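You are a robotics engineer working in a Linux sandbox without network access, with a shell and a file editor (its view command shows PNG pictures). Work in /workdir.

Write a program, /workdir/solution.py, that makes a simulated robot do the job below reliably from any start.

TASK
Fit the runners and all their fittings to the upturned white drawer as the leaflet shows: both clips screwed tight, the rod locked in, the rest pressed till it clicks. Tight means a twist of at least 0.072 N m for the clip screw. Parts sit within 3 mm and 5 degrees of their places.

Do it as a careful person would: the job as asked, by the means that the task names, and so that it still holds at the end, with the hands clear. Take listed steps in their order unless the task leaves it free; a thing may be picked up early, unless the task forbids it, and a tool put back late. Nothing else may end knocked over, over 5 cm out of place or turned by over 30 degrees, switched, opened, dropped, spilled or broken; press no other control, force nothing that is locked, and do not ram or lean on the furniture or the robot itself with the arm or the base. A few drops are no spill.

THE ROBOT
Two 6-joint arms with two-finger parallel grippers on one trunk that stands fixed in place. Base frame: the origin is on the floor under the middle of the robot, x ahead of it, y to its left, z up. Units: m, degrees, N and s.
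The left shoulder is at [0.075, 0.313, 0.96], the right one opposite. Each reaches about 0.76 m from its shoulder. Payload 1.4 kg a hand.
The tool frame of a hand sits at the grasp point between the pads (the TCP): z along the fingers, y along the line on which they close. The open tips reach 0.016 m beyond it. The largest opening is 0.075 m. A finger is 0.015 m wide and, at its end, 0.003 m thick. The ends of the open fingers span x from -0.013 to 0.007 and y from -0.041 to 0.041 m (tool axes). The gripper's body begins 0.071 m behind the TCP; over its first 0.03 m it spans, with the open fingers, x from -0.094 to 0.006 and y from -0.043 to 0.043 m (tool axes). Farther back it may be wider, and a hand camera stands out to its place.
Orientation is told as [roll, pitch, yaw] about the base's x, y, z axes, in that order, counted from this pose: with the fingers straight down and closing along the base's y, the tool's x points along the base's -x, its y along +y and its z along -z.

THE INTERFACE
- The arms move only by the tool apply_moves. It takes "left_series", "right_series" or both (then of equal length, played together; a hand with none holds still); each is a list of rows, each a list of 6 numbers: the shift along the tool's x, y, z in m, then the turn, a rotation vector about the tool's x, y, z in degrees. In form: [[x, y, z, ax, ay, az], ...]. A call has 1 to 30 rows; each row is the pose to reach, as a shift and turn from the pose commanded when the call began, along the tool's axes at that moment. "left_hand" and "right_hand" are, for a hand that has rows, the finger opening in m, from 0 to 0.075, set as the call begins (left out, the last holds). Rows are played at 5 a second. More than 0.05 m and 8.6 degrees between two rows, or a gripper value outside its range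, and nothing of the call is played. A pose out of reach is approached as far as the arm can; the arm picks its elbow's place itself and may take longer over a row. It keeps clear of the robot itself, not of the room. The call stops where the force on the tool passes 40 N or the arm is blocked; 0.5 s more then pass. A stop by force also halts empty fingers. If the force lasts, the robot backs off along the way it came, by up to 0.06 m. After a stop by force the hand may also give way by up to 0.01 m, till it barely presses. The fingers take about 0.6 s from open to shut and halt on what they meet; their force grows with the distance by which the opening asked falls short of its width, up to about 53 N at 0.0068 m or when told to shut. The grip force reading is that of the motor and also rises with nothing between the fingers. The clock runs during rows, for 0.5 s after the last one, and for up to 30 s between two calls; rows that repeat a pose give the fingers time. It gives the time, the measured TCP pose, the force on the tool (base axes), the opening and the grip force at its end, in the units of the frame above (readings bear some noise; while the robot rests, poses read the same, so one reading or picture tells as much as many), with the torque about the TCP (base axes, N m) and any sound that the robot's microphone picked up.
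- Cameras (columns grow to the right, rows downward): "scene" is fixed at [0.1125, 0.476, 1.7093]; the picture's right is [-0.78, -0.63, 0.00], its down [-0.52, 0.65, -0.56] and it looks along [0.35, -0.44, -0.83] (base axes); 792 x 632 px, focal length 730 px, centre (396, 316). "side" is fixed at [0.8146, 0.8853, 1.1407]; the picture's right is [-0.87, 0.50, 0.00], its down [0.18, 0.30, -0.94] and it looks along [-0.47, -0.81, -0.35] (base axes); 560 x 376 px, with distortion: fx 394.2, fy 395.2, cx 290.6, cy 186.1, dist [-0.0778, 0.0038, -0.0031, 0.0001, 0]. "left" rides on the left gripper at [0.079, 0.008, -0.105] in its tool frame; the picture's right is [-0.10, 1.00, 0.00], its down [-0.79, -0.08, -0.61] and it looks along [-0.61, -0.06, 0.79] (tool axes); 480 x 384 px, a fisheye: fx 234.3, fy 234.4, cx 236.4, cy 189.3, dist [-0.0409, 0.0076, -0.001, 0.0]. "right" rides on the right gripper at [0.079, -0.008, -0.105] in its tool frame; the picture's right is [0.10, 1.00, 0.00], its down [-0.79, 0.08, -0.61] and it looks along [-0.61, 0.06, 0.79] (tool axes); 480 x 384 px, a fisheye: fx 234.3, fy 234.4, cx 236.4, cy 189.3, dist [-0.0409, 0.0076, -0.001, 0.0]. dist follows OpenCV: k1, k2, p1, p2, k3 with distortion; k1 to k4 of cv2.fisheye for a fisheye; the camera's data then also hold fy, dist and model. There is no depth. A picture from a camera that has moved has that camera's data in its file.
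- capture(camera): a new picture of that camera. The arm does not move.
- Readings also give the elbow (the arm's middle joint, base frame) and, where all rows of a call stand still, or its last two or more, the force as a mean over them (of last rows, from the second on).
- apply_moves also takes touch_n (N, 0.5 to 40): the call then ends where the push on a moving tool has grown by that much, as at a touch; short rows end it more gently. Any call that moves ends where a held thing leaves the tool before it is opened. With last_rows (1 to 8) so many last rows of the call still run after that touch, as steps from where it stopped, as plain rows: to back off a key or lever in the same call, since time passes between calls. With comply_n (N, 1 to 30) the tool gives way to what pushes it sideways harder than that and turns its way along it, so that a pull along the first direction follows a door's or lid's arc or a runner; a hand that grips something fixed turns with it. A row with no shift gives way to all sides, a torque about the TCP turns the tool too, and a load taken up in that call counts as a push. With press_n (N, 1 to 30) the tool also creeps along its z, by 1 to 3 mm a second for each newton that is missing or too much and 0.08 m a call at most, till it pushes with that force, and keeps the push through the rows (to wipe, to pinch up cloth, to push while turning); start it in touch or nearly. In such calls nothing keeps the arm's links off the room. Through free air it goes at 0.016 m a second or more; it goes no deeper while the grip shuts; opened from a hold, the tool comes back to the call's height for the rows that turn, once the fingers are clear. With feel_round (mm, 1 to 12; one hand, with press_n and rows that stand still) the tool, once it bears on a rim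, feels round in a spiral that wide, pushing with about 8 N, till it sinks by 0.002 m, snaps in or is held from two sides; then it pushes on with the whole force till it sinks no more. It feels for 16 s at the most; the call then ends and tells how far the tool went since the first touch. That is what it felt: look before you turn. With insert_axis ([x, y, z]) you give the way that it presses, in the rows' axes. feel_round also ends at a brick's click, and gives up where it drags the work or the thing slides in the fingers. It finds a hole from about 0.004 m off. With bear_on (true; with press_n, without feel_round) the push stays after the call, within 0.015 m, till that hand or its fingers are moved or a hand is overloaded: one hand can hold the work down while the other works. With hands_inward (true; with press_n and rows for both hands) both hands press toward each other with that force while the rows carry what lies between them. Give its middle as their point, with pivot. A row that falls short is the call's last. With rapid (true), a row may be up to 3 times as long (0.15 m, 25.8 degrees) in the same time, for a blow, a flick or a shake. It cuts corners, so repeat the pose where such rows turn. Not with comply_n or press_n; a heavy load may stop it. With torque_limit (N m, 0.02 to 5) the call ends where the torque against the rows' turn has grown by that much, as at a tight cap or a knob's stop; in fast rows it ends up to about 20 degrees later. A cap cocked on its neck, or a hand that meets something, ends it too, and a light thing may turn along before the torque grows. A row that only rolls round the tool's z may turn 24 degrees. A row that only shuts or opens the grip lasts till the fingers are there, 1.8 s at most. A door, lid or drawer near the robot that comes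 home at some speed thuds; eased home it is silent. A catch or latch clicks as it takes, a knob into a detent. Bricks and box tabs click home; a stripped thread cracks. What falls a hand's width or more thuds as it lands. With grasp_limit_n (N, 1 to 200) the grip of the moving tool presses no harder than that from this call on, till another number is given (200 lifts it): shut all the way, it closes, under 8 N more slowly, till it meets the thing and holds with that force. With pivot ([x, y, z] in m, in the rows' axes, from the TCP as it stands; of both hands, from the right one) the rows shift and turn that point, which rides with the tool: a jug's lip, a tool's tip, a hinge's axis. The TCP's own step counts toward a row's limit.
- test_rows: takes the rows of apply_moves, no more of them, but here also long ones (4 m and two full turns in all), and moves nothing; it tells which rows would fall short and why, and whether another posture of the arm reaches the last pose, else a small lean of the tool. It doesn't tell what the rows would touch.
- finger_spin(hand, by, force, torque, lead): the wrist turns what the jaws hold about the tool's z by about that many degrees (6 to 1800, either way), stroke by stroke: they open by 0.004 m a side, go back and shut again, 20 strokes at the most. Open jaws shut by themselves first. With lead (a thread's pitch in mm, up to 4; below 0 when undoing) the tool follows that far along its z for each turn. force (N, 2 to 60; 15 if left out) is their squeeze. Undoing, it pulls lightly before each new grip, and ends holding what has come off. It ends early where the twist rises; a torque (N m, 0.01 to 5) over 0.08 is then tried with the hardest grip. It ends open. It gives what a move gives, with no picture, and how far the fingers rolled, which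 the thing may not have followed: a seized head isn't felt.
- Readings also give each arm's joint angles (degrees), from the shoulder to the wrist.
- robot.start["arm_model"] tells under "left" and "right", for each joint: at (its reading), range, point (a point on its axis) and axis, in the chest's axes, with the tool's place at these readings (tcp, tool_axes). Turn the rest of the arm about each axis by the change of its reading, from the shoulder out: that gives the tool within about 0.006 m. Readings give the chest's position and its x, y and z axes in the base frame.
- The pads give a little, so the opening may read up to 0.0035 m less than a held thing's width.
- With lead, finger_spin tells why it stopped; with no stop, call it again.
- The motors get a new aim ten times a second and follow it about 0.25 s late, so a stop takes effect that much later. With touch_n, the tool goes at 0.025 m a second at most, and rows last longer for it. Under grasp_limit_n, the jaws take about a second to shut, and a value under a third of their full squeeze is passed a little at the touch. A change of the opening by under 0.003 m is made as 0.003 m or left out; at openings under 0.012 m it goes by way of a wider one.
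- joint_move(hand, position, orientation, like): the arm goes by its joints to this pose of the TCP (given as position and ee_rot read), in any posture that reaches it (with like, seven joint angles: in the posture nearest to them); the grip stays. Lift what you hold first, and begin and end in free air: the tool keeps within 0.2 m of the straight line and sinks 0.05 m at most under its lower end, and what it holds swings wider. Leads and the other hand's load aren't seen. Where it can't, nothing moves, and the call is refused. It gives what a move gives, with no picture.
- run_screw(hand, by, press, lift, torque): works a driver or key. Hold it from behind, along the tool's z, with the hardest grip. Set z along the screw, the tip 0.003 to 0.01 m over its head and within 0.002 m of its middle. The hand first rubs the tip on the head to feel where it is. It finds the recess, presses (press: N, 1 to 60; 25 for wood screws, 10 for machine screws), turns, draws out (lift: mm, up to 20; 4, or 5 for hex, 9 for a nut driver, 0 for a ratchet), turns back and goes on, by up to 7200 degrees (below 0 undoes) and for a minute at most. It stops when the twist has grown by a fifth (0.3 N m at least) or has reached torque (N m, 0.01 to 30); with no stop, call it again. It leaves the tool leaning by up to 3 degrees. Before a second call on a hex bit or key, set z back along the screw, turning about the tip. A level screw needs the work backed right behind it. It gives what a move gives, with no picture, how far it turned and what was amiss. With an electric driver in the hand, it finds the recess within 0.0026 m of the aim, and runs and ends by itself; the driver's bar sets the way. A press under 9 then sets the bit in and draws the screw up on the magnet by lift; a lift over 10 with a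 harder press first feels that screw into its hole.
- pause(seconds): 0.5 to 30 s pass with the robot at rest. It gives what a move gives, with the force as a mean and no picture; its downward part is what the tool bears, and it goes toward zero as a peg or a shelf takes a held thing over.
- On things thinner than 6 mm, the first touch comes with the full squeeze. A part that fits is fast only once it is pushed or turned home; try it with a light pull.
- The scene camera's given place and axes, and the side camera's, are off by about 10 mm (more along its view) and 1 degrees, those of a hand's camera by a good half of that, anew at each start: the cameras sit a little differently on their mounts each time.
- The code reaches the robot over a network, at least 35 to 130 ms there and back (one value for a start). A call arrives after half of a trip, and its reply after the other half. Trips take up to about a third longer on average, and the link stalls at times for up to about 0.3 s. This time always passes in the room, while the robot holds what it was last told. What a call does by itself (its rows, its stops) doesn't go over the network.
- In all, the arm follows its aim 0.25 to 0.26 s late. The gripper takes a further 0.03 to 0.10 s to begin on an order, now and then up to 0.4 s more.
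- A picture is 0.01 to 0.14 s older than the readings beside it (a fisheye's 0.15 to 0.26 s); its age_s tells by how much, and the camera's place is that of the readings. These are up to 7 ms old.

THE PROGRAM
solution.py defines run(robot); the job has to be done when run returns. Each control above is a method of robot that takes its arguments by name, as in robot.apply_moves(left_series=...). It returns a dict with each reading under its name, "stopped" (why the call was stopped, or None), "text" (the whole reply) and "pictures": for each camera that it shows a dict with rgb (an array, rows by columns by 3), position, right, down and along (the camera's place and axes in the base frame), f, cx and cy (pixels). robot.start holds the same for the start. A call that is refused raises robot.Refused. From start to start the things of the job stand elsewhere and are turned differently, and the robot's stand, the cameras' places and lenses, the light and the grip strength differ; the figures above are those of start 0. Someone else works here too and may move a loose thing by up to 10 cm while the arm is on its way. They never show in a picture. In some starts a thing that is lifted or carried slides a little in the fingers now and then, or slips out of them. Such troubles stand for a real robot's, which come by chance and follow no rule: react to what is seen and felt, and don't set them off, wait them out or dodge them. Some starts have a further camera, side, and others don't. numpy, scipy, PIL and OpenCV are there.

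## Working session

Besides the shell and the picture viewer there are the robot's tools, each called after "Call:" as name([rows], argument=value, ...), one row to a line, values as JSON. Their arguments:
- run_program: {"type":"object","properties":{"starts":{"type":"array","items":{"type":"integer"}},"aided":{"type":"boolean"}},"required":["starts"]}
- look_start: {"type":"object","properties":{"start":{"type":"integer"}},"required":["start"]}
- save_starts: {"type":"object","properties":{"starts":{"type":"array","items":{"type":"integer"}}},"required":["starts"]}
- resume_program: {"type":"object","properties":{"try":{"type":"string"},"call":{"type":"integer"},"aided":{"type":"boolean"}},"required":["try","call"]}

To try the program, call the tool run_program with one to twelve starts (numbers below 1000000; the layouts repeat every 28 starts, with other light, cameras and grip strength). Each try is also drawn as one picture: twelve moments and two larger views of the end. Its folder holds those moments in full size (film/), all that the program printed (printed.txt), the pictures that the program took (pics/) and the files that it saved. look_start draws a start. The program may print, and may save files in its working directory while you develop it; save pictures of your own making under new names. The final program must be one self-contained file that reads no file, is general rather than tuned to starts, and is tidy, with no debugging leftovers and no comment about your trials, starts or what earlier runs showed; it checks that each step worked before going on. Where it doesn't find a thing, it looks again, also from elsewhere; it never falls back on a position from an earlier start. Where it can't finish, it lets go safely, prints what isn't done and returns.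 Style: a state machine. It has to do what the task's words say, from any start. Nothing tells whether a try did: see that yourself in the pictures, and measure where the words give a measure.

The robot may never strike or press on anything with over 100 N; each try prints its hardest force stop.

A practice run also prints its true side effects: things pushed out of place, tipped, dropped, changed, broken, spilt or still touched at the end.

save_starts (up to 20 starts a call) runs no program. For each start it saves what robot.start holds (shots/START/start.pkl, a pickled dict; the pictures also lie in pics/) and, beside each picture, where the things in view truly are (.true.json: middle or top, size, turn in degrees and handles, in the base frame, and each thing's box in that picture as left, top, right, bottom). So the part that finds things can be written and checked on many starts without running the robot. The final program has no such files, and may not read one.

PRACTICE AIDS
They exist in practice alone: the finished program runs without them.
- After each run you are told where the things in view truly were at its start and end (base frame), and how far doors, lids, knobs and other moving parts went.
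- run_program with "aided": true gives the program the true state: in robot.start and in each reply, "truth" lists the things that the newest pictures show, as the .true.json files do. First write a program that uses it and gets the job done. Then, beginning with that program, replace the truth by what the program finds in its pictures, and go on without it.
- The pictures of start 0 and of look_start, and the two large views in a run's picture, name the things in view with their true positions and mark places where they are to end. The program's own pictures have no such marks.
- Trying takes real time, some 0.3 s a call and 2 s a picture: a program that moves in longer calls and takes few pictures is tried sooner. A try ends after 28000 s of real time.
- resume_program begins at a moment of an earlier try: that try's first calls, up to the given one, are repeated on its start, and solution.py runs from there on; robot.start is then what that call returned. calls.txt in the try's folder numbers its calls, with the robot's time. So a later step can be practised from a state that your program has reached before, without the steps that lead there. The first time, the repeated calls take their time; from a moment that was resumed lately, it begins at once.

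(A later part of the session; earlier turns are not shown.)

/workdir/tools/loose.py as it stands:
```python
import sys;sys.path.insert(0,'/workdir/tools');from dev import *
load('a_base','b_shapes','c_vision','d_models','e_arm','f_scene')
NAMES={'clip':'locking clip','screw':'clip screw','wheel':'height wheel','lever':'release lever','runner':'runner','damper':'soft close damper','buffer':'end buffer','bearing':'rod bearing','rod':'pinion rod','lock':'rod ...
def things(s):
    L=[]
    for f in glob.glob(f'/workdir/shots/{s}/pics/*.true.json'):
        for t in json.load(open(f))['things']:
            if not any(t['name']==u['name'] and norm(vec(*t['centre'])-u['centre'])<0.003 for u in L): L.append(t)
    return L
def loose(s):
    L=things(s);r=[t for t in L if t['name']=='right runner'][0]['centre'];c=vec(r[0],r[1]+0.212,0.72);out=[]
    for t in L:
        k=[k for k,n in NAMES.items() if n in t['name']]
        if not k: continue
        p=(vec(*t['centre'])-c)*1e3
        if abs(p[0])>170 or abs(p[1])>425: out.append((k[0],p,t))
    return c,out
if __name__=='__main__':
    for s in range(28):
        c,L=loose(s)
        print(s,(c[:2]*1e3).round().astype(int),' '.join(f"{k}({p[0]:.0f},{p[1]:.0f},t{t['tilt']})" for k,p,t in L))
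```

```bash
cd /workdir && cat src/x_run.py src/x_dev.py src/x_mode.py src/x_all.py build.sh; cat tools/t_far.py; grep -n "^def \|^class \|^[A-Z_, ]* = " src/a_base.py src/b_shapes.py src/c_vision.py | cut -c1-170
```

```text
def fmt(a):
    if isinstance(a,(float,np.floating)): return f'{a:.4g}'
    if isinstance(a,np.ndarray): return '['+' '.join(f'{x:.1f}' for x in a.ravel())+']'
    if isinstance(a,(tuple,list)): return '('+' '.join(map(fmt,a))+')'
    return str(a)
SPY=None
def note(*a): log(f'{SPY.t:5.0f} '+' '.join(map(fmt,a)))
def truth_of(job,part,near):
    if not SPY.truth or BOARD is None: return None
    L=[t for t in SPY.truth if NAMES[part.kind.name] in t['name']]
    if not L: return None
    t=min(L,key=lambda t:norm(t['centre']-BOARD-near))
    return t if norm(t['centre']-BOARD-near)<0.12 else None
def told(job,part,near):
    t=truth_of(job,part,near)
    return '' if t is None else 'TRUE'+fmt(((t['centre']-BOARD)*1e3,t['yaw'],t['tilt']))
def told_off(job,part,T):
    c=part.body(T).centre();t=truth_of(job,part,c)
    return f'tilt {between(T[:3,2],EZ):.0f}'+('' if t is None else f"/{t['tilt']} ERR"+fmt((c+BOARD-t['centre'])*1e3))
VIEWS=open('views.pk','wb')
def note_view(job,view,expected):
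    SPY.pics+=1
    d=keep(view,hand=job.arm.hand,n=SPY.pics,call=SPY.n,tool=view.tool,held=job.held,part=job.part and job.part.name,parts=[(p.state,p.T) for p in job.scene.parts],q=job.arm.q,mount=job.arm.mount);del d['rgb']
    pickle.dump(d,VIEWS);VIEWS.flush();note(f'  view {SPY.pics} #{SPY.n}',round(view.score,2),off(view.tool,expected))
def att(T): return f"lean{between(T[:3,2],-EZ):.0f}{'c' if T[2,0]<-0.05 else 'f'} cz{T[2,1]:.1f}"
def note_part(job): note('==',job.part.name,job.part.state,job.part.tries,f'#{SPY.n}',job.part.body().centre()*1e3,f'tilt {between(job.part.T[:3,2],EZ):.0f}')
def note_take(job,t):
    if t is None: return note('take NONE')
    G=inv(t.held);note(f'take {t.cost:.1f} w{t.width*1e3:.0f} o{t.opening*1e3:.0f}',att(t.tool),'tip',apply(G,(0,0,TIP))*1e3,'c',G[:3,1],'SKEW'*t.skewed)
def note_leave(job,L): note('leave',L and (L[1],att(L[0]@inv(job.held)),L[0][:3,3]*1e3,f'tilt {between(L[0][:3,2],EZ):.0f}'))
def run(robot):
    global SPY,BOARD
    SPY=robot=Spy(robot);BOARD=true_board(robot)[:3,3] if robot.start.get('truth') else None
    scene=Scene();board=find_board(robot.start['pictures'],scene);note('board',board[:3,3]*1e3)
    job=Job(robot,scene,board);DEV(job);state,troubles=job.survey,0;skipped=[]
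    while troubles<25:
        if state is None:
            if job.part is None or job.held is not None: break
            skipped.append(job.part);note('GIVE UP',job.part.name)
            job.order=[p for p in job.order if p is not job.part and not(p.kind.host==job.part.kind.name and job.part.hand in(p.hand,'left' if p.kind.name=='rod' else ''))];state=job.choose
        if robot.t>LIMIT and job.held is None: note('TIME');break
        try: state=state()
        except Exception as e:
            note('TROUBLE',state.__name__,repr(e)[:100],traceback.format_exc()[-700:] if not isinstance(e,Trouble) else [f.name for f in traceback.extract_tb(e.__traceback__)][1:-1]);state=job.recover;troubles+=1+4*(not isinstance(e,Trouble))
    job.leave();note('END',stamp(robot))
    print('left:',[p.name for p in skipped+job.order if p.state!='home'],'troubles',troubles,stamp(robot)[:40])

import pickle,os,time,traceback
np.set_printoptions(precision=2,suppress=True,linewidth=200)
LOG=open('log.txt','w',buffering=1)
def log(*a): print(*a,file=LOG)
NAMES={'clip':'locking clip','screw':'clip screw','wheel':'height wheel','lever':'release lever','runner':'runner','damper':'soft close damper','buffer':'end buffer','bearing':'rod bearing','rod':'pinion rod','lock':'rod lock'}
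def true_board(robot):
    t=[t for t in robot.start['truth'] if t['name']=='right runner'][0]['centre']
    return pose(None,(t[0],t[1]+0.212,0.72))
class Spy:
    def __init__(s,robot): s.r=robot;s.start=robot.start;s.Refused=robot.Refused;s.n=0;s.pics=0;s.real={};s.t0=time.time();s.truth=robot.start.get('truth');s.t=0
    def __getattr__(s,name):
        def call(**k):
            t0=time.time();r=getattr(s.r,name)(**k);s.real[name]=s.real.get(name,0)+time.time()-t0;s.n+=1;s.t=r.get('t',s.t)
            if r.get('truth'): s.truth=r['truth']
            extra={a:b for a,b in r.items() if a not in('text','pictures','truth','t','taken','stops so far','head pan, tilt') and not a.startswith(('left_','right_','chest')) and 'joints allow' not in a and b}
            if extra: log(f'   #{s.n} t={s.t:.0f}',name,extra)
            return r
        return call
def told(robot,board,part,near):
    L=[t for t in robot.truth if NAMES[part.kind.name] in t['name']]
    if not L: return None
    t=min(L,key=lambda t:norm(t['centre']-board[:3,3]-near))
    return ((t['centre']-board[:3,3])*1e3).round(0),t['yaw'],t['tilt'],((np.array(t['foot_top_z'])-.72)*1e3).round(0)
def off(A,B): return np.r_[(A-B)[:3,3]*1e3,np.degrees(log3(A[:3,:3]@B[:3,:3].T))]
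def stamp(robot): return f"sim {robot.t:.0f} calls {robot.n} real {time.time()-robot.t0:.0f} cpu {time.process_time():.0f} "+' '.join(f'{k} {v:.0f}' for k,v in robot.real.items())
def keep(view,**more):
    return dict(rgb=view.rgb.astype(np.uint8),T=view.T.copy(),focal=view.focal,middle=view.middle,dist=view.dist,model=view.model,own=[b.T for b in view.own],score=getattr(view,'score',0),**more)
START=int(os.getcwd().split('start')[1]) if 'start' in os.getcwd() else 0
LIMIT=800
def DEV(job):
    hand='left' if START//28%2==0 else 'right'
    job.order=[p for p in job.order if p.hand==hand and p.kind.name not in('rod',)]
LIMIT=9000
def DEV(job): pass
#!/bin/sh
# usage: build.sh module...   (core modules are always included)
cd /workdir/src && cat a_base.py b_shapes.py c_vision.py d_models.py e_arm.py f_scene.py g_space.py $(for m in "$@"; do echo $m.py; done) > ../solution.py && python -m py_compile ../solution.py
"""Plans takes for the loose parts of all layouts, with random yaws.  usage: t_far.py half [kinds]"""
import sys;sys.path.insert(0,'/workdir/tools');from t_plan import *
LL=pickle.load(open('/workdir/v/loose.pkl','rb'));scene=Scene();ground=ground_heights()
def lay_out(p,q,tilt,yaw):
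    p.state='lost';sp=Space(ground,scene.landmarks()+scene.surroundings()[1:])
    down=min([r for r in p.rests if r[1]>8],key=lambda r:abs(between(r[0],-EZ)-tilt)-0.01*r[1])[0]
    R=turn(EZ,yaw if p.kind.name!='runner' else 90)@facing(down);T=pose(R,q*MM*vec(1,1,0)-R@p.shape.centre*vec(1,1,0)-EZ*(R[2]@p.hull.T).min())
    out=EX*np.sign(q[0]) if abs(q[1])<432 else EY*np.sign(q[1]);T=shifted(T,-out*0.015*(abs(q[0])<199 and abs(q[1])<452))
    for i in range(60):
        P=apply(T,p.shape.points)
        if (P[:,2]-sp.height(P,0)).min()>-0.001: break
        T=shifted(T,out*MM)
    p.T,p.state=T,'loose';return sp
def cases(half,far=True):
    for s in range(half,28,2):
        c,L=LL[s];board=pose(None,c)
        for k,q,t in L:
            h='left' if q[1]>0 else 'right'
            if (c[0]+q[0]*MM>0.675)!=far: continue
            done=True
            for kk,hh in ORDER:
                p=scene.part(kk,hh);done&=(kk,hh)!=(k,h);p.state,p.T=('home',p.seat) if done else ('slot',p.slot)
            yield s,FakeArm(h,board),scene.part(k,h),q,t
if __name__=='__main__':
  for s,arm,p,q,t in cases(int(sys.argv[1]),len(sys.argv)<3):
    out=[];t0=time.time()
    for yaw in (0,50,90,140,200,290):
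        sp=lay_out(p,q,t['tilt'],yaw);k=Plan(arm,p,sp).take()
        out.append('-' if k is None else f"{'S'*k.rough}{k.cost:.0f}"+(f"/{abs(k.tool[2,1]):.1f}" if abs(k.tool[2,1])>0.05 else ''))
    D=norm((arm.calibration.base[:3,3]+shoulder(arm.hand)-q*MM)[:2]);print(s,p.name,q[:2].round(),f"t{t['tilt']} D{D*1e3:.0f}",*out,f'{(time.time()-t0)/6:.1f}s',flush=True)
src/a_base.py:9:MM = 1e-3
src/a_base.py:10:EX, EY, EZ = np.eye(3)
src/a_base.py:11:DOWN = np.diag([-1.0, 1.0, -1.0])
src/a_base.py:16:def vec(*values):
src/a_base.py:20:def unit(v):
src/a_base.py:24:def norm(v):
src/a_base.py:28:def exp3(w):
src/a_base.py:32:def log3(R):
src/a_base.py:36:def turn(axis, degrees):
src/a_base.py:40:def angle(R):
src/a_base.py:44:def between(a, b):
src/a_base.py:48:def pose(R=None, p=(0, 0, 0)):
src/a_base.py:49:    T = np.eye(4)
src/a_base.py:56:def inv(T):
src/a_base.py:60:def apply(T, points):
src/a_base.py:64:def shifted(T, d):
src/a_base.py:68:def blend(A, B, s):
src/a_base.py:69:    R = A[:3, :3] @ exp3(s * log3(A[:3, :3].T @ B[:3, :3]))
src/a_base.py:73:def gap(A, B):
src/a_base.py:77:def from_rpy(rpy):
src/a_base.py:83:UPPER, FORE, LINK, FORE_BEND = 0.264, 0.25226, 0.074, math.radians(13.76)
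src/a_base.py:84:WRIST = vec(-0.044, 0, -0.1663)
src/a_base.py:85:LOW = np.radians([-140, -88, 2, -88, -88, -118])
src/a_base.py:86:HIGH = np.radians([140, 118, 175, 88, 88, 118])
src/a_base.py:87:LEAST_BEND = 13
src/a_base.py:88:SIGN = {'left': 1, 'right': -1}
src/a_base.py:91:def rot_x(a):
src/a_base.py:96:def rot_y(a):
src/a_base.py:101:def rot_z(a):
src/a_base.py:106:def shoulder(hand):
src/a_base.py:110:def chain(hand, q):
src/a_base.py:112:    Z = rot_z(q[0])
src/a_base.py:119:    R = R4 @ rot_x(q[4]) @ rot_z(q[5])
src/a_base.py:125:def forward(hand, q):
src/a_base.py:129:def forward_many(hand, q):
src/a_base.py:132:    R = (Rotation.from_euler('ZYX', np.c_[q[:, 0], a[:, 2], q[:, 4]]) * Rotation.from_rotvec(q[:, 5:] * EZ)).as_matrix()
src/a_base.py:136:def levers(q):
src/a_base.py:146:def balls_at(hand, R, p, q):
src/a_base.py:155:def trunk_room(hand, q):
src/a_base.py:159:    P = np.concatenate([balls_at(hand, R, p, q), corners @ R.transpose(0, 2, 1) + p[:, None]], 1)
src/a_base.py:166:def room_of(hand, q):
src/a_base.py:176:def jacobian(hand, q):
src/a_base.py:181:def solve_many(hand, R, p):
src/a_base.py:197:def solve(hand, T):
src/a_base.py:201:def read_pose(hand, reply):
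src/a_base.py:205:def rows_of(start, poses):
src/b_shapes.py:4:PAINTS = {
src/b_shapes.py:10:PAINT = {name: i for i, name in enumerate(PAINTS)}
src/b_shapes.py:11:COLOURS = np.array(list(PAINTS.values()), np.float32)
src/b_shapes.py:12:MARK = 0.04
src/b_shapes.py:15:def box(paint, x0, x1, y0, y1, z0, z1):
src/b_shapes.py:19:def soft_box(paint, x0, x1, y0, y1, z0, z1, r):
src/b_shapes.py:28:def lathe(paint, x, y, profile, axis=2, sides=20):
src/b_shapes.py:32:    V = np.vstack([np.c_[x + grow * r * np.cos(a), y + grow * r * np.sin(a), np.full(sides, z)] for r, z in profile])
src/b_shapes.py:36:def peg(paint, x, y, r, z0, z1, axis=2, sides=20):
src/b_shapes.py:40:def round_hole(paint, x, y, r, z):
src/b_shapes.py:44:def slot_hole(paint, x, y, length, width, z):
src/b_shapes.py:48:def mirrored(solids, side):
src/b_shapes.py:52:class Solid:
src/b_shapes.py:70:class Shape:
src/b_shapes.py:96:class Body:
src/b_shapes.py:109:def cast(origin, rays, bodies):
src/b_shapes.py:115:        R = body.T[:3, :3]
src/b_shapes.py:140:def _toward(rays, centre, radius):
src/c_vision.py:4:class View:
src/c_vision.py:77:def shade(paint, normal):
src/c_vision.py:82:class Edges:
src/c_vision.py:134:        P = apply(M, self.P)
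src/c_vision.py:167:        P = apply(M, self.P)
src/c_vision.py:169:        G = np.stack([((self.view.project(P + 1e-5 * e) - px) * normal).sum(1) for e in np.eye(3)], 1) / 1e-5
src/c_vision.py:173:def nudge(x, centre):
src/c_vision.py:174:    R = exp3(x[3:])
src/c_vision.py:178:def offset_of(M, centre):
src/c_vision.py:182:def stiffness(shift, degrees, R=np.eye(3)):
src/c_vision.py:185:    B = np.kron(np.eye(2), R)
src/c_vision.py:189:class Fit:
src/c_vision.py:193:        M = np.eye(4) if start is None else start
src/c_vision.py:213:                M = nudge(np.linalg.solve(H, g), pivot) @ M
src/c_vision.py:224:def best_swings(view, moving, fixed, reach, rolls=(0,), keep=1):
src/c_vision.py:244:def best_moves(view, moving, centre, prior):
```

```bash
cd /workdir && cat src/d_models.py; python tools/loose.py | cut -c1-400
```

```text
# ---------------------------------------------------------------- the job's things, in mm
# The board frame has its origin on the table under the middle of the board, with x away from the robot.
# A part's frame has its origin on the face that bears when the part is home, with z up and x as the board's.

TABLE_HEIGHT = 0.72
BOARD_TOP, FLOOR_TOP = 18, 85
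CLIP_AT, RUNNER_AT = vec(-88, 72, FLOOR_TOP), vec(5, 114, FLOOR_TOP)
CLIP_TOP, RUNNER_TOP = CLIP_AT + vec(0, 0, 12), RUNNER_AT + vec(0, 0, 22)
CLIP_PEGS, RUNNER_PEGS = [(-4, -17), (-18, 18)], [(-85, 4), (75, 4)]


def clip_solids(side):
    return [box('black', -11, 26, -26, 26, 0, 12), box('black', -26, -11, -9, 26, 0, 12),
            round_hole('deep', -12, 0, 2.4, 12), round_hole('deep', 12, 12, 3.1, 12),
            slot_hole('deep', 14, -14, 14.8, 5.7, 12)] + [peg('black', x, y, 2.8, -6, 0, sides=12) for x, y in CLIP_PEGS]


def screw_solids(side):
    return [lathe('steel', 0, 0, [(4.5, 0), (4.5, 3), (3.6, 4)], sides=16), peg('steel', 0, 0, 2, -18, 0, sides=12)]


def wheel_solids(side):
    return [peg('grey', 0, 0, 10.8, 0, 9.8), peg('grey', 0, 0, 2.8, -7, 0, sides=12)]


def lever_solids(side):
    return [soft_box('red', -21, 21, -7, 7, 0, 9.7, 1.2), soft_box('red', 13, 21, -7, 7, 6, 17.6, 1.2),
            box('red', -6, 8, -2.5, 2.5, -7, 0)]


def runner_solids(side):
    holes = [round_hole('deep', -100, 0, 3.2, 21.8), slot_hole('deep', 0, 0, 30.8, 5.8, 21.8),
             slot_hole('deep', 94, 0, 14.6, 5.8, 21.8)]
    lugs = [box('steel', x - 15, x + 15, 11, 13, 21.8, 37.5) for x in (-59, 59)]
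    return [box('steel', -117, 117, -13, 13, 0, 21.8)] + holes + lugs \
        + [peg('steel', x, y, 2.8, -6, 0, sides=12) for x, y in RUNNER_PEGS]


def damper_solids(side):
    return [soft_box('blue', -26, 26, -8, 8, 0, 15.7, 1.5), box('blue', -21, 9, -2.5, 2.5, -6, 0),
            peg('steel', 0, 8, 1.7, -42, -26, 0, 10), box('ivory', -47, -42, -4.8, 4.8, 2.5, 13.5)]


def buffer_solids(side):
    return [lathe('black', 0, 0, [(7.8, 0), (7.8, 11), (7, 13), (5, 14)]), peg('black', 0, 0, 2.8, -7, 0, sides=12)]


def bearing_solids(side):
    paint = 'ivory' if side > 0 else 'black'
    return [box(paint, -13.8, -4.6, -10.8, 10.8, 0, 21.6), box(paint, 4.6, 13.8, -10.8, 10.8, 0, 21.6),
            box(paint, -4.6, 4.6, -10.8, 10.8, 0, 7.5), box(paint, -7, 7, -2.5, 2.5, -6, 0)]


def rod_solids(side):
    return [peg('steel', 0, 0, 4.1, -124, 124, 0, 12)] + [peg('grey', 0, 0, 9.6, x - 4, x + 4, 0, 16) for x in (-97, 97)]


def lock_solids(side):
    return [soft_box('orange', -14, 14, -11, 11, 0, 8.6, 1), box('orange', -4, 4, -10, 10, -5, 0)]


class Kind:
    """A kind of part, as it lies on the left side: its places, what it goes into, how deep, how high it is let go, its weight."""

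    def __init__(self, name, solids, slot, seat, host, depth, folds, stands=0, weight=0.0):
        self.name, self.solids, self.slot, self.seat, self.weight = name, solids, slot, seat, weight
        self.host, self.depth, self.folds, self.stands = host, depth * MM, folds, stands * MM


ROUND = 0
KINDS = {k.name: k for k in (
    Kind('clip', clip_solids, vec(-115, 285, BOARD_TOP), CLIP_AT, 'drawer', 6, 1),
    Kind('screw', screw_solids, vec(-135, 345, BOARD_TOP + 8), CLIP_TOP + vec(-12, 0, 0), 'clip', 18, ROUND, 5),
    Kind('wheel', wheel_solids, vec(-80, 345, BOARD_TOP), CLIP_TOP + vec(12, 12, 0), 'clip', 7, ROUND),
    Kind('lever', lever_solids, vec(-31, 285, BOARD_TOP), CLIP_TOP + vec(13, -14, 0), 'clip', 7, 1),
    Kind('runner', runner_solids, vec(0, 212, BOARD_TOP), RUNNER_AT, 'drawer', 6, 1, weight=1.3),
    Kind('damper', damper_solids, vec(76, 275, BOARD_TOP), RUNNER_TOP + vec(6, 0, 0), 'runner', 6, 1),
    Kind('buffer', buffer_solids, vec(-25, 345, BOARD_TOP), RUNNER_TOP + vec(-100, 0, 0), 'runner', 7, ROUND),
    Kind('bearing', bearing_solids, vec(40, 330, BOARD_TOP), RUNNER_TOP + vec(94, 0, 0), 'runner', 6, 2),
    Kind('rod', rod_solids, vec(0, 395, 36), RUNNER_TOP * vec(1, 0, 1) + vec(94, 0, 12), 'bearing', 14, 2, weight=0.8),
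    Kind('lock', lock_solids, vec(105, 330, BOARD_TOP), RUNNER_TOP + vec(94, 0, 22), 'bearing', 5, 2))}


def both_sides(solids):
    return solids + mirrored(solids, -1)


def table_solids():
    return [box('table', -195.5, 520, -605, 590, -30, 0)]


def board_solids():
    top = BOARD_TOP
    stops = [box('block', 96, 137.5, 140.5, 152.5, top, 29.5), box('block', -132, -102, 155.7, 167.7, top, 29.5),
             box('block', -145.5, -133.7, 130, 167.7, top, 29.5)]
    slots = [slot_hole('pit', 105, 330, 8.6, 20, top), slot_hole('pit', -30, 285, 14.8, 5.8, top),
             slot_hole('pit', 70, 275, 30.8, 5.8, top), slot_hole('pit', 40, 330, 14.8, 5.8, top),
             round_hole('pit', -80, 345, 3.1, top), round_hole('pit', -25, 345, 3.1, top), round_hole('pit', -135, 345, 2.3, top)]
    slots += [round_hole('pit', x - 115, y + 285, 3.1, top) for x, y in CLIP_PEGS]
    slots += [round_hole('pit', x, y + 212, 3.1, top) for x, y in RUNNER_PEGS]
    cradle = [box('block', x - 5, x + 5, 395 + a, 395 + b, top, 37.5) for x in (-60, 60) for a, b in ((4.6, 10), (-10, -4.6))]
    return [box('board', -175, 175, -430, 430, 0, top)] + both_sides(stops + slots) + cradle


def driver_solids():
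    y, z = -395, 33
    rails = [box('block', -105, 100, y + a, y + a + 5, BOARD_TOP, 25) for a in (-23, 18)]
    return rails + [peg('yellow', y, z, 15, -108, -92, 0, 12), lathe('black', y, z, [(17, -92), (17, -55), (13, -25)], 0, 12),
                    peg('yellow', y, z, 13, -25, -2, 0, 12), peg('steel', y, z, 3, -2, 100, 0, 8)]


def drawer_solids():
    holes = [round_hole('bore', *(CLIP_AT[:2] + at), 3.1, FLOOR_TOP) for at in CLIP_PEGS]
    holes += [round_hole('bore', *(RUNNER_AT[:2] + at), 3.1, FLOOR_TOP) for at in RUNNER_PEGS]
    half = [box('white', -115, 125, 127.8, 140, BOARD_TOP, 98), round_hole('bore', -100, 72, 2.3, FLOOR_TOP)] + holes
    return [box('white', -115, 125, -127.8, 127.8, BOARD_TOP, FLOOR_TOP), box('white', 112.6, 125, -96.2, 96.2, FLOOR_TOP, 98),
            box('walnut', -132.8, -114.9, -154.8, 154.8, BOARD_TOP, 110)] + both_sides(half)


# ---------------------------------------------------------------- the gripper, in mm and in its tool frame

FINGER = [(9.6, 6.8, -3.9, 0, 0, 2.5, 3.4), (8.2, 6.5, -5.4, 0, 0, 3.1, 3.8), (-4.3, 6.7, -16.5, 0.6, 0, 5.2, 5.7),
          (-17.3, 6.9, -28.9, 1.5, 0.9, 7.5, 8.2), (-33.7, 7.1, -43.1, 2.7, 1.8, 14.1, 14.9),
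          (-46.7, 7, -58, 3.4, 3.4, 19.7, 20.6), (-55.9, 7.6, -80.4, 5.6, 4.9, 22.8, 24.5), (-67.6, 8.2, -92, 7.5, 6, 24.6, 24.6)]
LONG_FINGER = FINGER[:-1] + [(-74.4, 4, -73, 7.5, 8.9, 25.4, 22.3)]
TIP, WIDEST = 10.9 * MM, 0.075


def finger_solids(profile, x0, x1):
    """A finger whose pad lies in the plane y = 0, and its slide."""
    rings = [[[near, a, z], [far, b, z], [near, c, z], [far, d, z]] for z, near, far, a, b, c, d in profile]
    return [('hand', np.array(upper + lower, float)) for upper, lower in zip(rings, rings[1:])] + [box('hand', x0, x1, -35, 20, -77, -69.5)]


def palm_solids():
    return [box('hand', -84, 0, -36.9, 36.9, -91.3, -75.9), peg('hand', -44, 0, 28.8, -165, -91.5, sides=12)]


class Gripper:
    """The bodies of a hand and the place where its camera is meant to sit."""

    def __init__(self, hand):
        self.side = side = SIGN[hand]
        self.fingers = [Shape(mirrored(finger_solids(LONG_FINGER, -33.4, 7.7), side), 2),
                        Shape(mirrored(finger_solids(FINGER, -93.7, -46.3), -side), 2)]
        self.palm = Shape(palm_solids(), 3)
        along = unit(vec(-0.6085, -0.06 * side, 0.7914))
        right = unit(np.cross(along, EZ))
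        self.camera = pose(np.c_[right, np.cross(along, right), along], (0.0798, 0.0078 * side, -0.11))

    def bodies(self, opening, T=np.eye(4)):
        half = self.side * opening / 2
        return [Body(self.fingers[0], T @ pose(None, (0, half, 0))), Body(self.fingers[1], T @ pose(None, (0, -half, 0))),
                Body(self.palm, T)]
0 [503  55] lever(197,185,t90) buffer(188,348,t91) bearing(198,95,t90) buffer(193,-338,t91)
1 [503 -65] lever(189,196,t90) wheel(50,446,t90) buffer(-187,274,t91) lever(184,-308,t90) buffer(187,-152,t91)
2 [453 -15] lever(-23,452,t90) buffer(-107,447,t91) bearing(76,451,t90) lock(198,344,t0) wheel(8,-453,t90) buffer(186,-95,t91)
3 [ 503 -115] clip(181,160,t36) wheel(-67,439,t38) buffer(189,337,t91) bearing(67,442,t113) buffer(-89,-445,t180) damper(189,-389,t90)
4 [ 353 -115] buffer(65,444,t91) bearing(191,232,t90) buffer(-146,-445,t145)
5 [453  35] wheel(216,375,t180) buffer(-79,444,t91) damper(192,298,t90) wheel(-184,-367,t42) buffer(187,-383,t91)
6 [503 -15] buffer(-136,441,t91) bearing(-190,409,t90) wheel(188,-174,t0) buffer(207,-308,t91)
7 [553 -65] wheel(-185,402,t38) bearing(195,182,t90) buffer(-186,-264,t91)
8 [553 -15] wheel(-50,442,t38) buffer(26,444,t50) lock(192,259,t25) wheel(-185,-362,t38) buffer(-129,-443,t91)
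9 [353  35] lever(197,256,t167) wheel(-165,440,t38) buffer(185,290,t91) wheel(-75,-438,t60) buffer(-53,-447,t91)
10 [453 -65] lock(43,444,t8) wheel(-188,-144,t90) buffer(-65,-445,t91)
11 [453  85] wheel(204,358,t180) buffer(-190,201,t91) bearing(-106,442,t113) lock(183,211,t51) buffer(192,-377,t180)
12 [ 503 -115] wheel(-183,246,t48) buffer(-184,435,t91) lock(189,276,t43) wheel(-145,-443,t0) buffer(-187,-362,t91)
13 [503 -65] damper(189,73,t90) bearing(-13,442,t113) lock(195,333,t0) lever(-78,-446,t90)
14 [353  85] screw(-185,330,t82) lever(189,285,t90) wheel(-183,383,t53) buffer(-47,461,t91) buffer(186,-278,t91)
15 [353 -15] wheel(-75,446,t90) runner(208,367,t90) buffer(21,-442,t91)
16 [ 403 -115] wheel(-143,443,t90) buffer(32,457,t91) wheel(216,-275,t180) buffer(-193,-359,t91)
17 [ 453 -115] buffer(-165,446,t180) lever(189,-281,t167) wheel(199,-181,t90) buffer(-187,-360,t91)
18 [503  35] wheel(-158,472,t180) buffer(189,389,t91) damper(191,306,t90) lever(196,-367,t90) wheel(10,-439,t46)
19 [453  85] buffer(-25,443,t91) bearing(-66,450,t90) lock(190,363,t0) buffer(24,-443,t91)
20 [353 -15] clip(181,-305,t34) screw(39,486,t82) lever(-39,448,t90) buffer(61,448,t91) bearing(193,192,t90)
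21 [553 -65] wheel(-157,438,t59) buffer(186,193,t91) bearing(-19,449,t90) lever(-137,-440,t90) wheel(-184,-385,t90)
22 [403 -65] wheel(35,445,t90) buffer(-187,322,t91) bearing(194,66,t90) wheel(-185,-267,t38) buffer(-187,-307,t91)
23 [503  35] lever(192,327,t90) buffer(-30,444,t91) wheel(185,-243,t38) buffer(-188,-115,t91)
24 [503  35] buffer(-75,458,t91) bearing(61,455,t90) lever(-191,-352,t90) buffer(-187,-386,t145) damper(193,-243,t90)
25 [453  35] buffer(-78,441,t91) bearing(86,452,t90) wheel(-184,-332,t44)
26 [503  35] wheel(-89,438,t47) buffer(193,312,t91) bearing(45,449,t90) wheel(-183,-371,t48) buffer(206,-279,t91)
27 [403  35] bearing(-163,445,t90) lever(-16,-441,t90) wheel(190,-220,t90) buffer(-190,-257,t91)
```

View /workdir/start0/pics/000_scene.png

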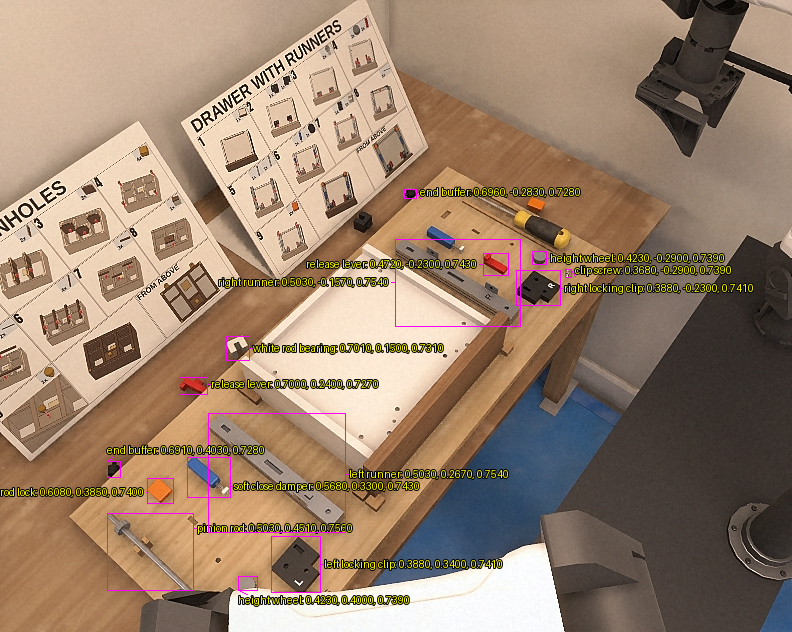

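```bash
cd /workdir && for d in runs/024_*; do echo $d; tail -1 $d/log.txt; done; grep -v " go \|view \| stroke \|cover" runs/024_start30/log.txt | cut -c1-170 | sed -n 1,75p; sed -n 82,131p src/c_vision.py | head -5; sed -n 189,222p src/c_vision.py; sed -n 136,180p src/a_base.py
```

```text
runs/024_start1
  851 END sim 851 calls 399 real 1323 cpu 35 apply_moves 1206 capture 82
runs/024_start30
  822 END sim 822 calls 361 real 1106 cpu 36 apply_moves 979 capture 91
runs/024_start33
  830 END sim 830 calls 436 real 792 cpu 84 apply_moves 542 capture 167
runs/024_start4
  836 END sim 836 calls 490 real 660 cpu 59 apply_moves 437 capture 164
    0 board [443.3 -6.4 720.0]
   21 missing (right wheel right buffer right bearing)
   34 sighting ((right wheel 0) (right buffer 0) (right bearing 0)) 0 False
   34 spot [7.3 -454.9 7.0] -4.9 None
   42 sighting ((right bearing 0.71) (right wheel 0.54) (right buffer 0.51)) 0.12 tilt 92
   42 spot [223.2 -389.4 7.0] -2.5 right bearing
   53 sighting ((right buffer 0.73) (right wheel 0.5)) 0.06 tilt 40/91 ERR[2.4 -0.1 0.2]
   53 spot [187.1 -94.5 7.0] -0.8 right buffer
   75 missing (right wheel left lever left buffer left bearing left lock)
   83 sighting ((left buffer 0.81) (left bearing 0.24)) 0.11 tilt 91/91 ERR[0.0 0.2 -0.5]
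   83 spot [-107.7 445.6 7.0] -4.9 left buffer
   90 sighting ((left lock 0.8)) 0.16 tilt 1/0 ERR[0.1 0.1 -0.3]
   90 spot [199.0 343.8 7.0] -4.6 left lock
  100 sighting ((left lever 0.78)) 0.19 tilt 92/90 ERR[0.1 0.3 -0.2]
  100 spot [-17.4 454.5 7.0] -3 left lever
  107 sighting ((left bearing 0.9)) 0.15 tilt 90/90 ERR[-0.2 0.0 0.2]
  107 spot [78.6 453.1 7.0] -2.9 left bearing
  107 == right clip slot 0 #54 [-115.0 -285.0 21.0] tilt 0
  111 take 0.2 w52 o66 lean0f cz0.0 tip [-3.2 0.0 2.1] c [0.0 1.0 0.0] 
  114 hover 0.85 True [0.2 -0.0 -0.1 0.0 0.6 0.1] tilt 1/0 ERR[0.2 -0.0 -0.1]
  120 reach [-0.1 0.4 0.2] [-0.5 3.0 -0.4 2.6 -0.1 -0.6]
  121 shut 0.051 0.052 58.3
  121 held 0.71 0.71 172 [-0.0 0.0 0.2 -0.1 0.6 -0.1] tilt 1/0 ERR[0.3 0.6 -0.3]
  124 leave (True lean1f cz-0.0 [-88.0 -72.0 85.0] tilt 0)
  127 held 0.77 0.77 170 [-0.0 0.1 0.0 0.1 0.3 0.1] tilt 1/1 ERR[1.3 0.4 0.3]
  130 held 0.77 0.77 170 [0.0 0.1 0.0 -0.0 -0.2 -0.1] tilt 0/2 ERR[0.4 0.1 -0.0]
  136 dab [0.0 0.0 0.0] [-0.1 0.2 0.3 0.1 0.2 -0.1] TRUE([-88.0 -73.0 88.0] -90 1)
  139 push 10 [0.0 0.9 0.0 0.0 -0.0 -0.1] [0.9 0.5 8.9] () TRUE([-88.0 -73.0 88.0] -90 1)
  146 check 0.88 [0.2 -0.4 -0.6 0.2 0.6 -0.7] () TRUE([-88.0 -73.0 88.0] -91 0)
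  146 == right screw slot 0 #73 [-135.0 -345.0 19.0] tilt 0
  146 take 1.8 w9 o23 lean10c cz0.0 tip [1.7 0.0 -0.7] c [0.0 1.0 0.0] 
  149 hover 0.15 True [0.1 0.2 -0.1 -0.1 0.0 0.0] tilt 0/0 ERR[0.0 0.1 -0.1]
  149 == right screw lost 1 #75 [-135.0 -345.0 19.0] tilt 0
  157 sighting ((right screw 0.34)) 0 tilt 0/0 ERR[-0.9 0.5 8.2]
  161 sighting ((right screw 0.31)) 0.02 tilt 180/0 ERR[-0.1 -0.1 8.0]
  161 spot [-134.9 -345.1 25.0] -0.6 None
  170 sighting ((right screw 0.34)) 0 tilt 180/0 ERR[0.6 -0.0 10.2]
  174 sighting ((right screw 0.34)) 0.07 tilt 179/0 ERR[1.0 0.4 9.8]
  174 spot [-134.9 -345.1 25.0] -2.6 None
  181 sighting ((right screw 0.33)) 0.02 tilt 180/0 ERR[0.6 0.8 8.6]
  186 sighting ((right screw 0.3)) 0 tilt 180/0 ERR[-1.3 -0.1 8.4]
  208 sighting ((right wheel 0.66)) 0.08 tilt 90/90 ERR[0.2 -0.3 0.4]
  208 spot [-32.5 -528.4 7.0] -1.9 right wheel
  208 == right screw slot 2 #111 [-135.0 -345.0 19.0] tilt 0
  208 take 1.8 w9 o23 lean10c cz0.0 tip [1.7 0.0 -0.7] c [0.0 1.0 0.0] 
  214 hover 0.3 True [-0.0 -0.1 -0.0 0.1 -0.0 -0.0] tilt 0/0 ERR[-0.0 -0.1 -0.0]
  219 reach [1.1 0.7 0.2] [0.6 2.2 -2.9 3.6 0.3 0.3]
  221 shut 0.0078 0.008844 57.7
  221 held 0.35 0.35 29 [0.4 0.0 0.0 -0.0 -0.0 0.0] tilt 0/2 ERR[-0.2 0.1 -0.1]
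  224 leave (True lean10c cz-0.0 [-100.0 -72.0 97.0] tilt 0)
  227 held 0.58 0.58 38 [-0.4 0.0 -0.3 -0.1 -0.0 0.0] tilt 0/2 ERR[0.4 1.2 0.4]
  233 dab [0.0 0.0 0.0] [-0.7 -1.2 8.1 0.1 -0.0 -0.3] TRUE([-101.0 -73.0 98.0] -136 2)
  241 check 0.6 [0.2 0.2 0.4 -0.2 0.0 0.0] () TRUE([-101.0 -73.0 95.0] -135 0)
  241 == right screw set 3 #126 [-100.0 -72.0 95.0] tilt 0
  241 strokes 18 0
  250 reach [1.2 -1.1 1.0] [-0.0 1.7 -3.2 3.8 1.0 -0.1]
  262 reach [0.2 -0.6 -0.5] [-0.9 2.8 -3.1 3.0 1.8 0.4]
  276 reach [0.6 -0.3 -0.6] [-1.6 3.3 -2.1 2.2 1.6 0.1]
  286 reach [0.7 0.7 1.8] [-1.1 1.6 -1.9 1.7 1.5 -0.7]
  297 reach [1.5 -1.4 -0.6] [-2.0 2.5 -2.5 1.6 1.5 -0.4]
  309 reach [0.9 0.9 -0.3] [-1.4 3.8 -4.0 1.6 1.9 0.4]
  320 reach [-0.2 -1.8 0.2] [-1.3 1.5 -0.9 -0.5 2.9 0.3]
  331 reach [-0.7 0.0 -0.4] [-0.8 0.9 0.5 -1.4 2.6 0.5]
  341 reach [0.1 -1.6 -0.2] [-1.4 1.6 -0.4 0.3 2.0 0.0]
  353 reach [0.7 0.2 -0.5] [-1.2 2.6 -1.4 0.5 2.1 -0.0]
  364 reach [-0.4 0.2 -0.2] [-0.8 3.0 -1.7 1.0 1.8 0.1]
  376 reach [-1.0 0.4 1.1] [-1.1 1.0 0.8 -1.2 1.8 -0.4]
  387 reach [0.4 -0.4 -0.7] [-1.1 1.5 0.6 -1.5 1.8 0.8]
  398 reach [-0.3 -1.6 -0.0] [-1.4 2.1 -0.0 0.2 1.9 1.7]
   #173 t=401 apply_moves {'stopped': 'stopped in row 3 (right hand): the torque grew by the amount asked; the commanded pose is now the measured one', 'stopped in row 3 
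  418 reach [1.3 0.3 0.9] [-1.6 2.3 -0.1 -0.4 2.3 1.5]
  423 twist [8.0 7.0] [17.2 19.4 20.5] 0.24 TRUE([-101.0 -73.0 90.0] -164 0)
  427 == right lever slot 0 #186 [-31.0 -285.0 23.3] tilt 0
  427 take 0.1 w14 o28 lean10c cz0.0 tip [8.3 0.0 3.1] c [0.0 1.0 0.0] 
  430 hover 0.83 True [-0.0 -0.1 -0.2 -0.1 0.1 -0.1] tilt 0/0 ERR[-0.0 -0.1 0.1]
class Edges:
    """The edge points of the moving bodies that a view should show, with the colours on both sides."""

    def __init__(self, view, moving, fixed, most=900):
        eye = view.T[:3, 3]
class Fit:
    """The rigid motion M that lays the moving bodies' edges on those of the pictures."""

    def __init__(self, views, moving, fixed, centre, prior, start=None, reaches=(6, 4, 2.5, 1.5), most=900):
        M = np.eye(4) if start is None else start
        self.M, self.score, self.count, self.covariance = M, 0.0, 0, np.linalg.inv(prior)
        sets, basis = [], None
        for reach in reaches:
            if basis is None or self._drift(sets, M @ inv(basis)) > 1.0:
                now, basis = [b.moved(M) for b in moving], M
                sets = [e for e in (Edges(v, now, fixed + v.riders(), most) for v in views) if len(e) > 3]
            if not sets:
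                return
            found = [e.search(M @ inv(basis), reach) for e in sets]
            for width in (0.5 * reach, 0.3 * reach, 0.25 * reach):
                H, g = prior.copy(), -prior @ offset_of(M, centre)
                pivot, misses = apply(M, centre), []
                for e, (px, normal, merit) in zip(sets, found):
                    miss, J = e.linear(M @ inv(basis), px, normal, pivot)
                    w = merit * e.weight / (1 + (miss / max(width, 0.5)) ** 2) ** 2
                    w = w / (0.35 ** 2 * (2 + len(e) / 40))
                    H += J.T @ (J * w[:, None])
                    g += J.T @ (w * miss)
                    misses.append(miss)
                M = nudge(np.linalg.solve(H, g), pivot) @ M
        self.M, self.sets, self.covariance = M, sets, np.linalg.inv(H)
        self.agree = [f[2] * np.exp(-0.5 * (miss / 0.7) ** 2) for f, miss in zip(found, misses)]
        self.count = sum(len(e) for e in sets)
        self.score = float(sum(a @ e.weight for a, e in zip(self.agree, sets)) / sum(e.weight.sum() for e in sets))

    @staticmethod
    def _drift(sets, M):
        return max(np.abs(e.view.project(apply(M, e.P)) - e.view.project(e.P)).max() for e in sets)

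def levers(q):
    """How far the hand's weight hangs out from each joint."""
    a = np.cumsum(q[:, 1:4], 1) - [0, FORE_BEND, 0]
    c, s = np.cos(q[:, 4]), np.sin(q[:, 4])
    x, y = 0.014 * np.cos(q[:, 5]), 0.014 * np.sin(q[:, 5])
    out = np.sin(a) * [UPPER, FORE, LINK]
    out[:, 2] += np.cos(a[:, 2]) * x + np.sin(a[:, 2]) * (y * s + 0.0663 * c)
    return np.c_[0 * x, np.cumsum(out[:, ::-1], 1)[:, ::-1], (0.0663 * s - y * c) * np.cos(a[:, 2]), 0 * x]


def balls_at(hand, R, p, q):
    """Centres of the balls that cover the camera, the hand's motor (two) and the wrist (three)."""
    on_hand = np.array([[87, 8.5 * SIGN[hand], -115], [-44, 0, -110], [-44, 0, -140]]) * MM @ R.transpose(0, 2, 1) + p[:, None]
    wrist = p + R @ WRIST
    across = np.cos(q[:, 5:]) * R[:, :, 0] - np.sin(q[:, 5:]) * R[:, :, 1]
    knuckle = wrist - LINK * (np.sin(q[:, 4:5]) * np.cross(R[:, :, 2], across) + np.cos(q[:, 4:5]) * R[:, :, 2])
    return np.concatenate([on_hand, np.stack([wrist, wrist - 0.06 * across, knuckle], 1)], 1)


def trunk_room(hand, q):
    """How far the arm stays outside the zone that the robot keeps free round its own trunk."""
    R, p = forward_many(hand, q)
    corners = np.array([[x, side * y, z] for x, y, z in ((0, 38, 0), (-85, 35, -75), (0, 50, -70)) for side in (1, -1)]) * MM
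    P = np.concatenate([balls_at(hand, R, p, q), corners @ R.transpose(0, 2, 1) + p[:, None]], 1)
    bar = np.stack([P[..., 0] - 0.157, np.abs(P[..., 1]) - 0.43, np.abs(P[..., 2] - 0.824) - 0.031], -1)
    bar = np.linalg.norm(np.maximum(bar, 0), axis=-1) + np.minimum(bar.max(-1), 0)
    column = np.hypot(np.hypot(P[..., 0] - 0.06, np.abs(P[..., 1]) - 0.3), np.maximum(0.85 - P[..., 2], 0)) - 0.055
    return (np.minimum(bar, column) - vec(21, 37, 30, 34, 50, 55, 20, 20, 33, 33, 22, 22) * MM).min(1)


def room_of(hand, q):
    """Degrees to the nearest joint limit, to the stretched elbow or, roughly, to the trunk."""
    room = np.minimum(np.degrees(np.minimum(q - LOW, HIGH - q).min(1)), (np.degrees(q[:, 2] - FORE_BEND) - LEAST_BEND) / 2)
    ahead = np.sin(np.cumsum(q[:, 1:4], 1) - [0, FORE_BEND, 0]) @ [UPPER, FORE, LINK] * np.cos(q[:, 0])
    near = np.flatnonzero((room > -3) & (ahead < 0.3))
    if len(near):
        room[near] = np.minimum(room[near], trunk_room(hand, q[near]) / (2.5 * MM))
    return room


def jacobian(hand, q):
    T, points, axes = chain(hand, q)
    return np.vstack([np.cross(axes, T[:3, 3] - points).T, axes.T])
```

```bash
cd /workdir && cat tools/t_plan.py | head -20; export OMP_NUM_THREADS=1; (timeout 550 python tools/t_far.py 0 near > v/near0.txt 2>&1 &); timeout 550 python tools/t_far.py 1 near > v/near1.txt 2>&1; sleep 20; cat v/near0.txt v/near1.txt | grep -e " - \|S[0-9]" | cut -c1-130; wc -l v/near0.txt v/near1.txt
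```

```text
import sys;sys.path.insert(0,'/workdir/tools');from dev import *
load('a_base','b_shapes','c_vision','d_models','e_arm','f_scene','g_space','i_find','h_grasp')
class FakeArm:
    def __init__(s,hand,board):
        s.hand=hand;s.side=SIGN[hand];s.calibration=Calibration(hand,board);s.gripper=Gripper(hand);s.mount=s.gripper.camera;s.opening=0.03
        s.rest=s.q=solve(hand,pose(DOWN,(0.27,0.42*s.side,0.97)))
ORDER=[(k,h) for ks in(('clip',),('screw',),('lever','wheel'),('runner',),('damper','buffer'),('bearing',),('rod',),('lock',)) for h in SIGN for k in ks if (k,h)!=('rod','right')]
def att(T):
    z=T[:3,2];return f"lean{between(z,-EZ):.0f}{'c' if T[2,0]<-0.05 else 'f'} cz{T[2,1]:.1f}"
if __name__=='__main__':
    scene=Scene();ground=ground_heights()
    for p in scene.parts:
        if p.hand=='left':
            t0=time.time();p.grips=g=Grips.of(p);print(p.name,len(g),f'{time.time()-t0:.1f}s',np.unique((g.width*1e3).round()),np.percentile(g.cost,[0,25,50,90]).round(1),[(round(between(d,-EZ)),round(m)) for d,m in p.rests])
    for bx,by in((.353,-.015),(.453,.035),(.503,-.115),(.553,-.065)):
        board=pose(None,(bx,by,.72));arm=FakeArm('left',board);print(bx,by)
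        for p in scene.parts: p.state,p.T='slot',p.slot
        for k,h in ORDER:
            p=scene.part(k,h)
            if h=='left':
2 left lever [-23. 452.] t90 D395 9 S8 S8 S8/0.1 13 12 1.4s
2 right buffer [186. -95.] t91 D609 S13/0.3 - - - - - 2.6s
4 right buffer [-146. -445.] t145 D299 S8 S8 S8 S8 S8 S8 2.8s
8 left buffer [ 26. 444.] t50 D535 12 12/0.3 7/0.3 9 S8/0.2 12/0.3 1.5s
8 right buffer [-129. -443.] t91 D397 9 S8/0.1 9 S8/0.1 12 10 1.8s
10 right wheel [-188. -144.] t90 D224 - S12/0.3 S15/0.3 14 11 S13/0.3 2.2s
10 right buffer [ -65. -445.] t91 D389 10 S8/0.1 9 S8/0.2 12 10 2.2s
12 right buffer [-187. -362.] t91 D311 10 S8/0.2 11 6 2 12 1.4s
14 left screw [-185.  330.] t82 D158 - - - - - - 1.3s
14 right buffer [ 186. -278.] t91 D491 10 S8 11 S8/0.1 12 S8 2.1s
16 right buffer [-193. -359.] t91 D230 12 S9/0.2 12 S8 4/0.3 S9 1.9s
18 right wheel [  10. -439.] t46 D465 5/0.6 2/0.5 2 S8 9/0.3 2/0.2 0.7s
20 left lever [-39. 448.] t90 D287 10 13 12 S8 12 12 0.7s
22 left buffer [-187.  322.] t91 D162 - - - - - - 2.5s
22 left bearing [194.  66.] t90 D615 - S11/0.3 S13/0.2 S10/0.2 S11/0.2 S11/0.2 1.8s
22 right wheel [-185. -267.] t38 D161 - S13 - 8/0.2 - - 2.1s
22 right buffer [-187. -307.] t91 D172 - - - - - - 2.6s
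24 right lever [-191. -352.] t90 D253 S8 11 S9 S8 S8/0.2 11 1.1s
24 right buffer [-187. -386.] t145 D261 S10 S10 S10 S10 S10 S10 2.5s
1 left buffer [-187.  274.] t91 D272 12 S9 11 6 5/0.3 S9 2.0s
3 right buffer [ -89. -445.] t180 D439 S8/0.1 S8/0.1 S8/0.1 S8/0.1 S8/0.1 S8/0.1 2.8s
5 left damper [192. 298.] t90 D586 S9 S8 S10/0.1 S8/0.1 S8 S8 1.4s
5 right wheel [-184. -367.] t42 D211 9 7/0.2 S10/0.2 7/0.2 10/0.2 8/0.5 1.1s
5 right buffer [ 187. -383.] t91 D582 11 S8/0.2 12 S9/0.1 S9 S9/0.2 2.3s
7 right buffer [-186. -264.] t91 D308 10 S8/0.1 11 5 3 S8 1.3s
9 left lever [197. 256.] t167 D490 S8 S8/0.1 S8/0.1 S8 S8 S8 1.3s
9 left buffer [185. 290.] t91 D479 10 S8 11 S8 12/0.3 S8 2.1s
9 right buffer [ -53. -447.] t91 D265 11 S8/0.1 11 S8/0.1 S8 10 2.2s
11 left buffer [-190.  201.] t91 D203 - S16/0.1 - 12/0.3 S11/0.1 - 2.6s
11 left lock [183. 211.] t51 D576 9 S9/0.2 10 10 9 13 1.1s
11 right buffer [ 192. -377.] t180 D585 S10 S11 S10 S10 S11 S11 2.4s
13 right lever [ -78. -446.] t90 D422 S8 S8/0.1 S8/0.1 S8 S8/0.1 S8 1.3s
15 left runner [208. 367.] t90 D504 S8 S8 S8 S8 S8 S8 0.8s
15 right buffer [  21. -442.] t91 D351 10 S8/0.1 10 S8/0.1 S8 10 2.2s
17 right lever [ 189. -281.] t167 D590 S8 S8/0.1 S9/0.1 S8 S8 S8 1.2s
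17 right wheel [ 199. -181.] t90 D592 9 10/0.3 9 S8/0.1 8 9 1.6s
17 right buffer [-187. -360.] t91 D270 11 S9 11 S8 3 13 1.8s
19 right buffer [  24. -443.] t91 D421 10 S8/0.1 9 S8/0.1 13 10 2.1s
21 left bearing [-19. 449.] t90 D481 S8 S8 S8 S8 S8 S8/0.1 1.8s
21 right lever [-137. -440.] t90 D411 S8 S8/0.1 S8/0.1 S8 S8/0.1 S8 1.1s
23 right buffer [-188. -115.] t91 D337 S9/0.1 S9/0.1 S10 6 5 S10/0.1 1.7s
25 right wheel [-184. -332.] t44 D209 9 7/0.2 S11/0.1 8/0.3 10/0.2 8/0.5 1.3s
27 right lever [ -16. -441.] t90 D344 S8 S8/0.1 S8/0.1 S8 S8/0.1 S8/0.1 1.3s
27 right wheel [ 190. -220.] t90 D545 9 S8 9 12 11/0.3 10 1.8s
27 right buffer [-190. -257.] t91 D172 - - - - - - 3.1s
  50 v/near0.txt
  48 v/near1.txt
  98 total
```

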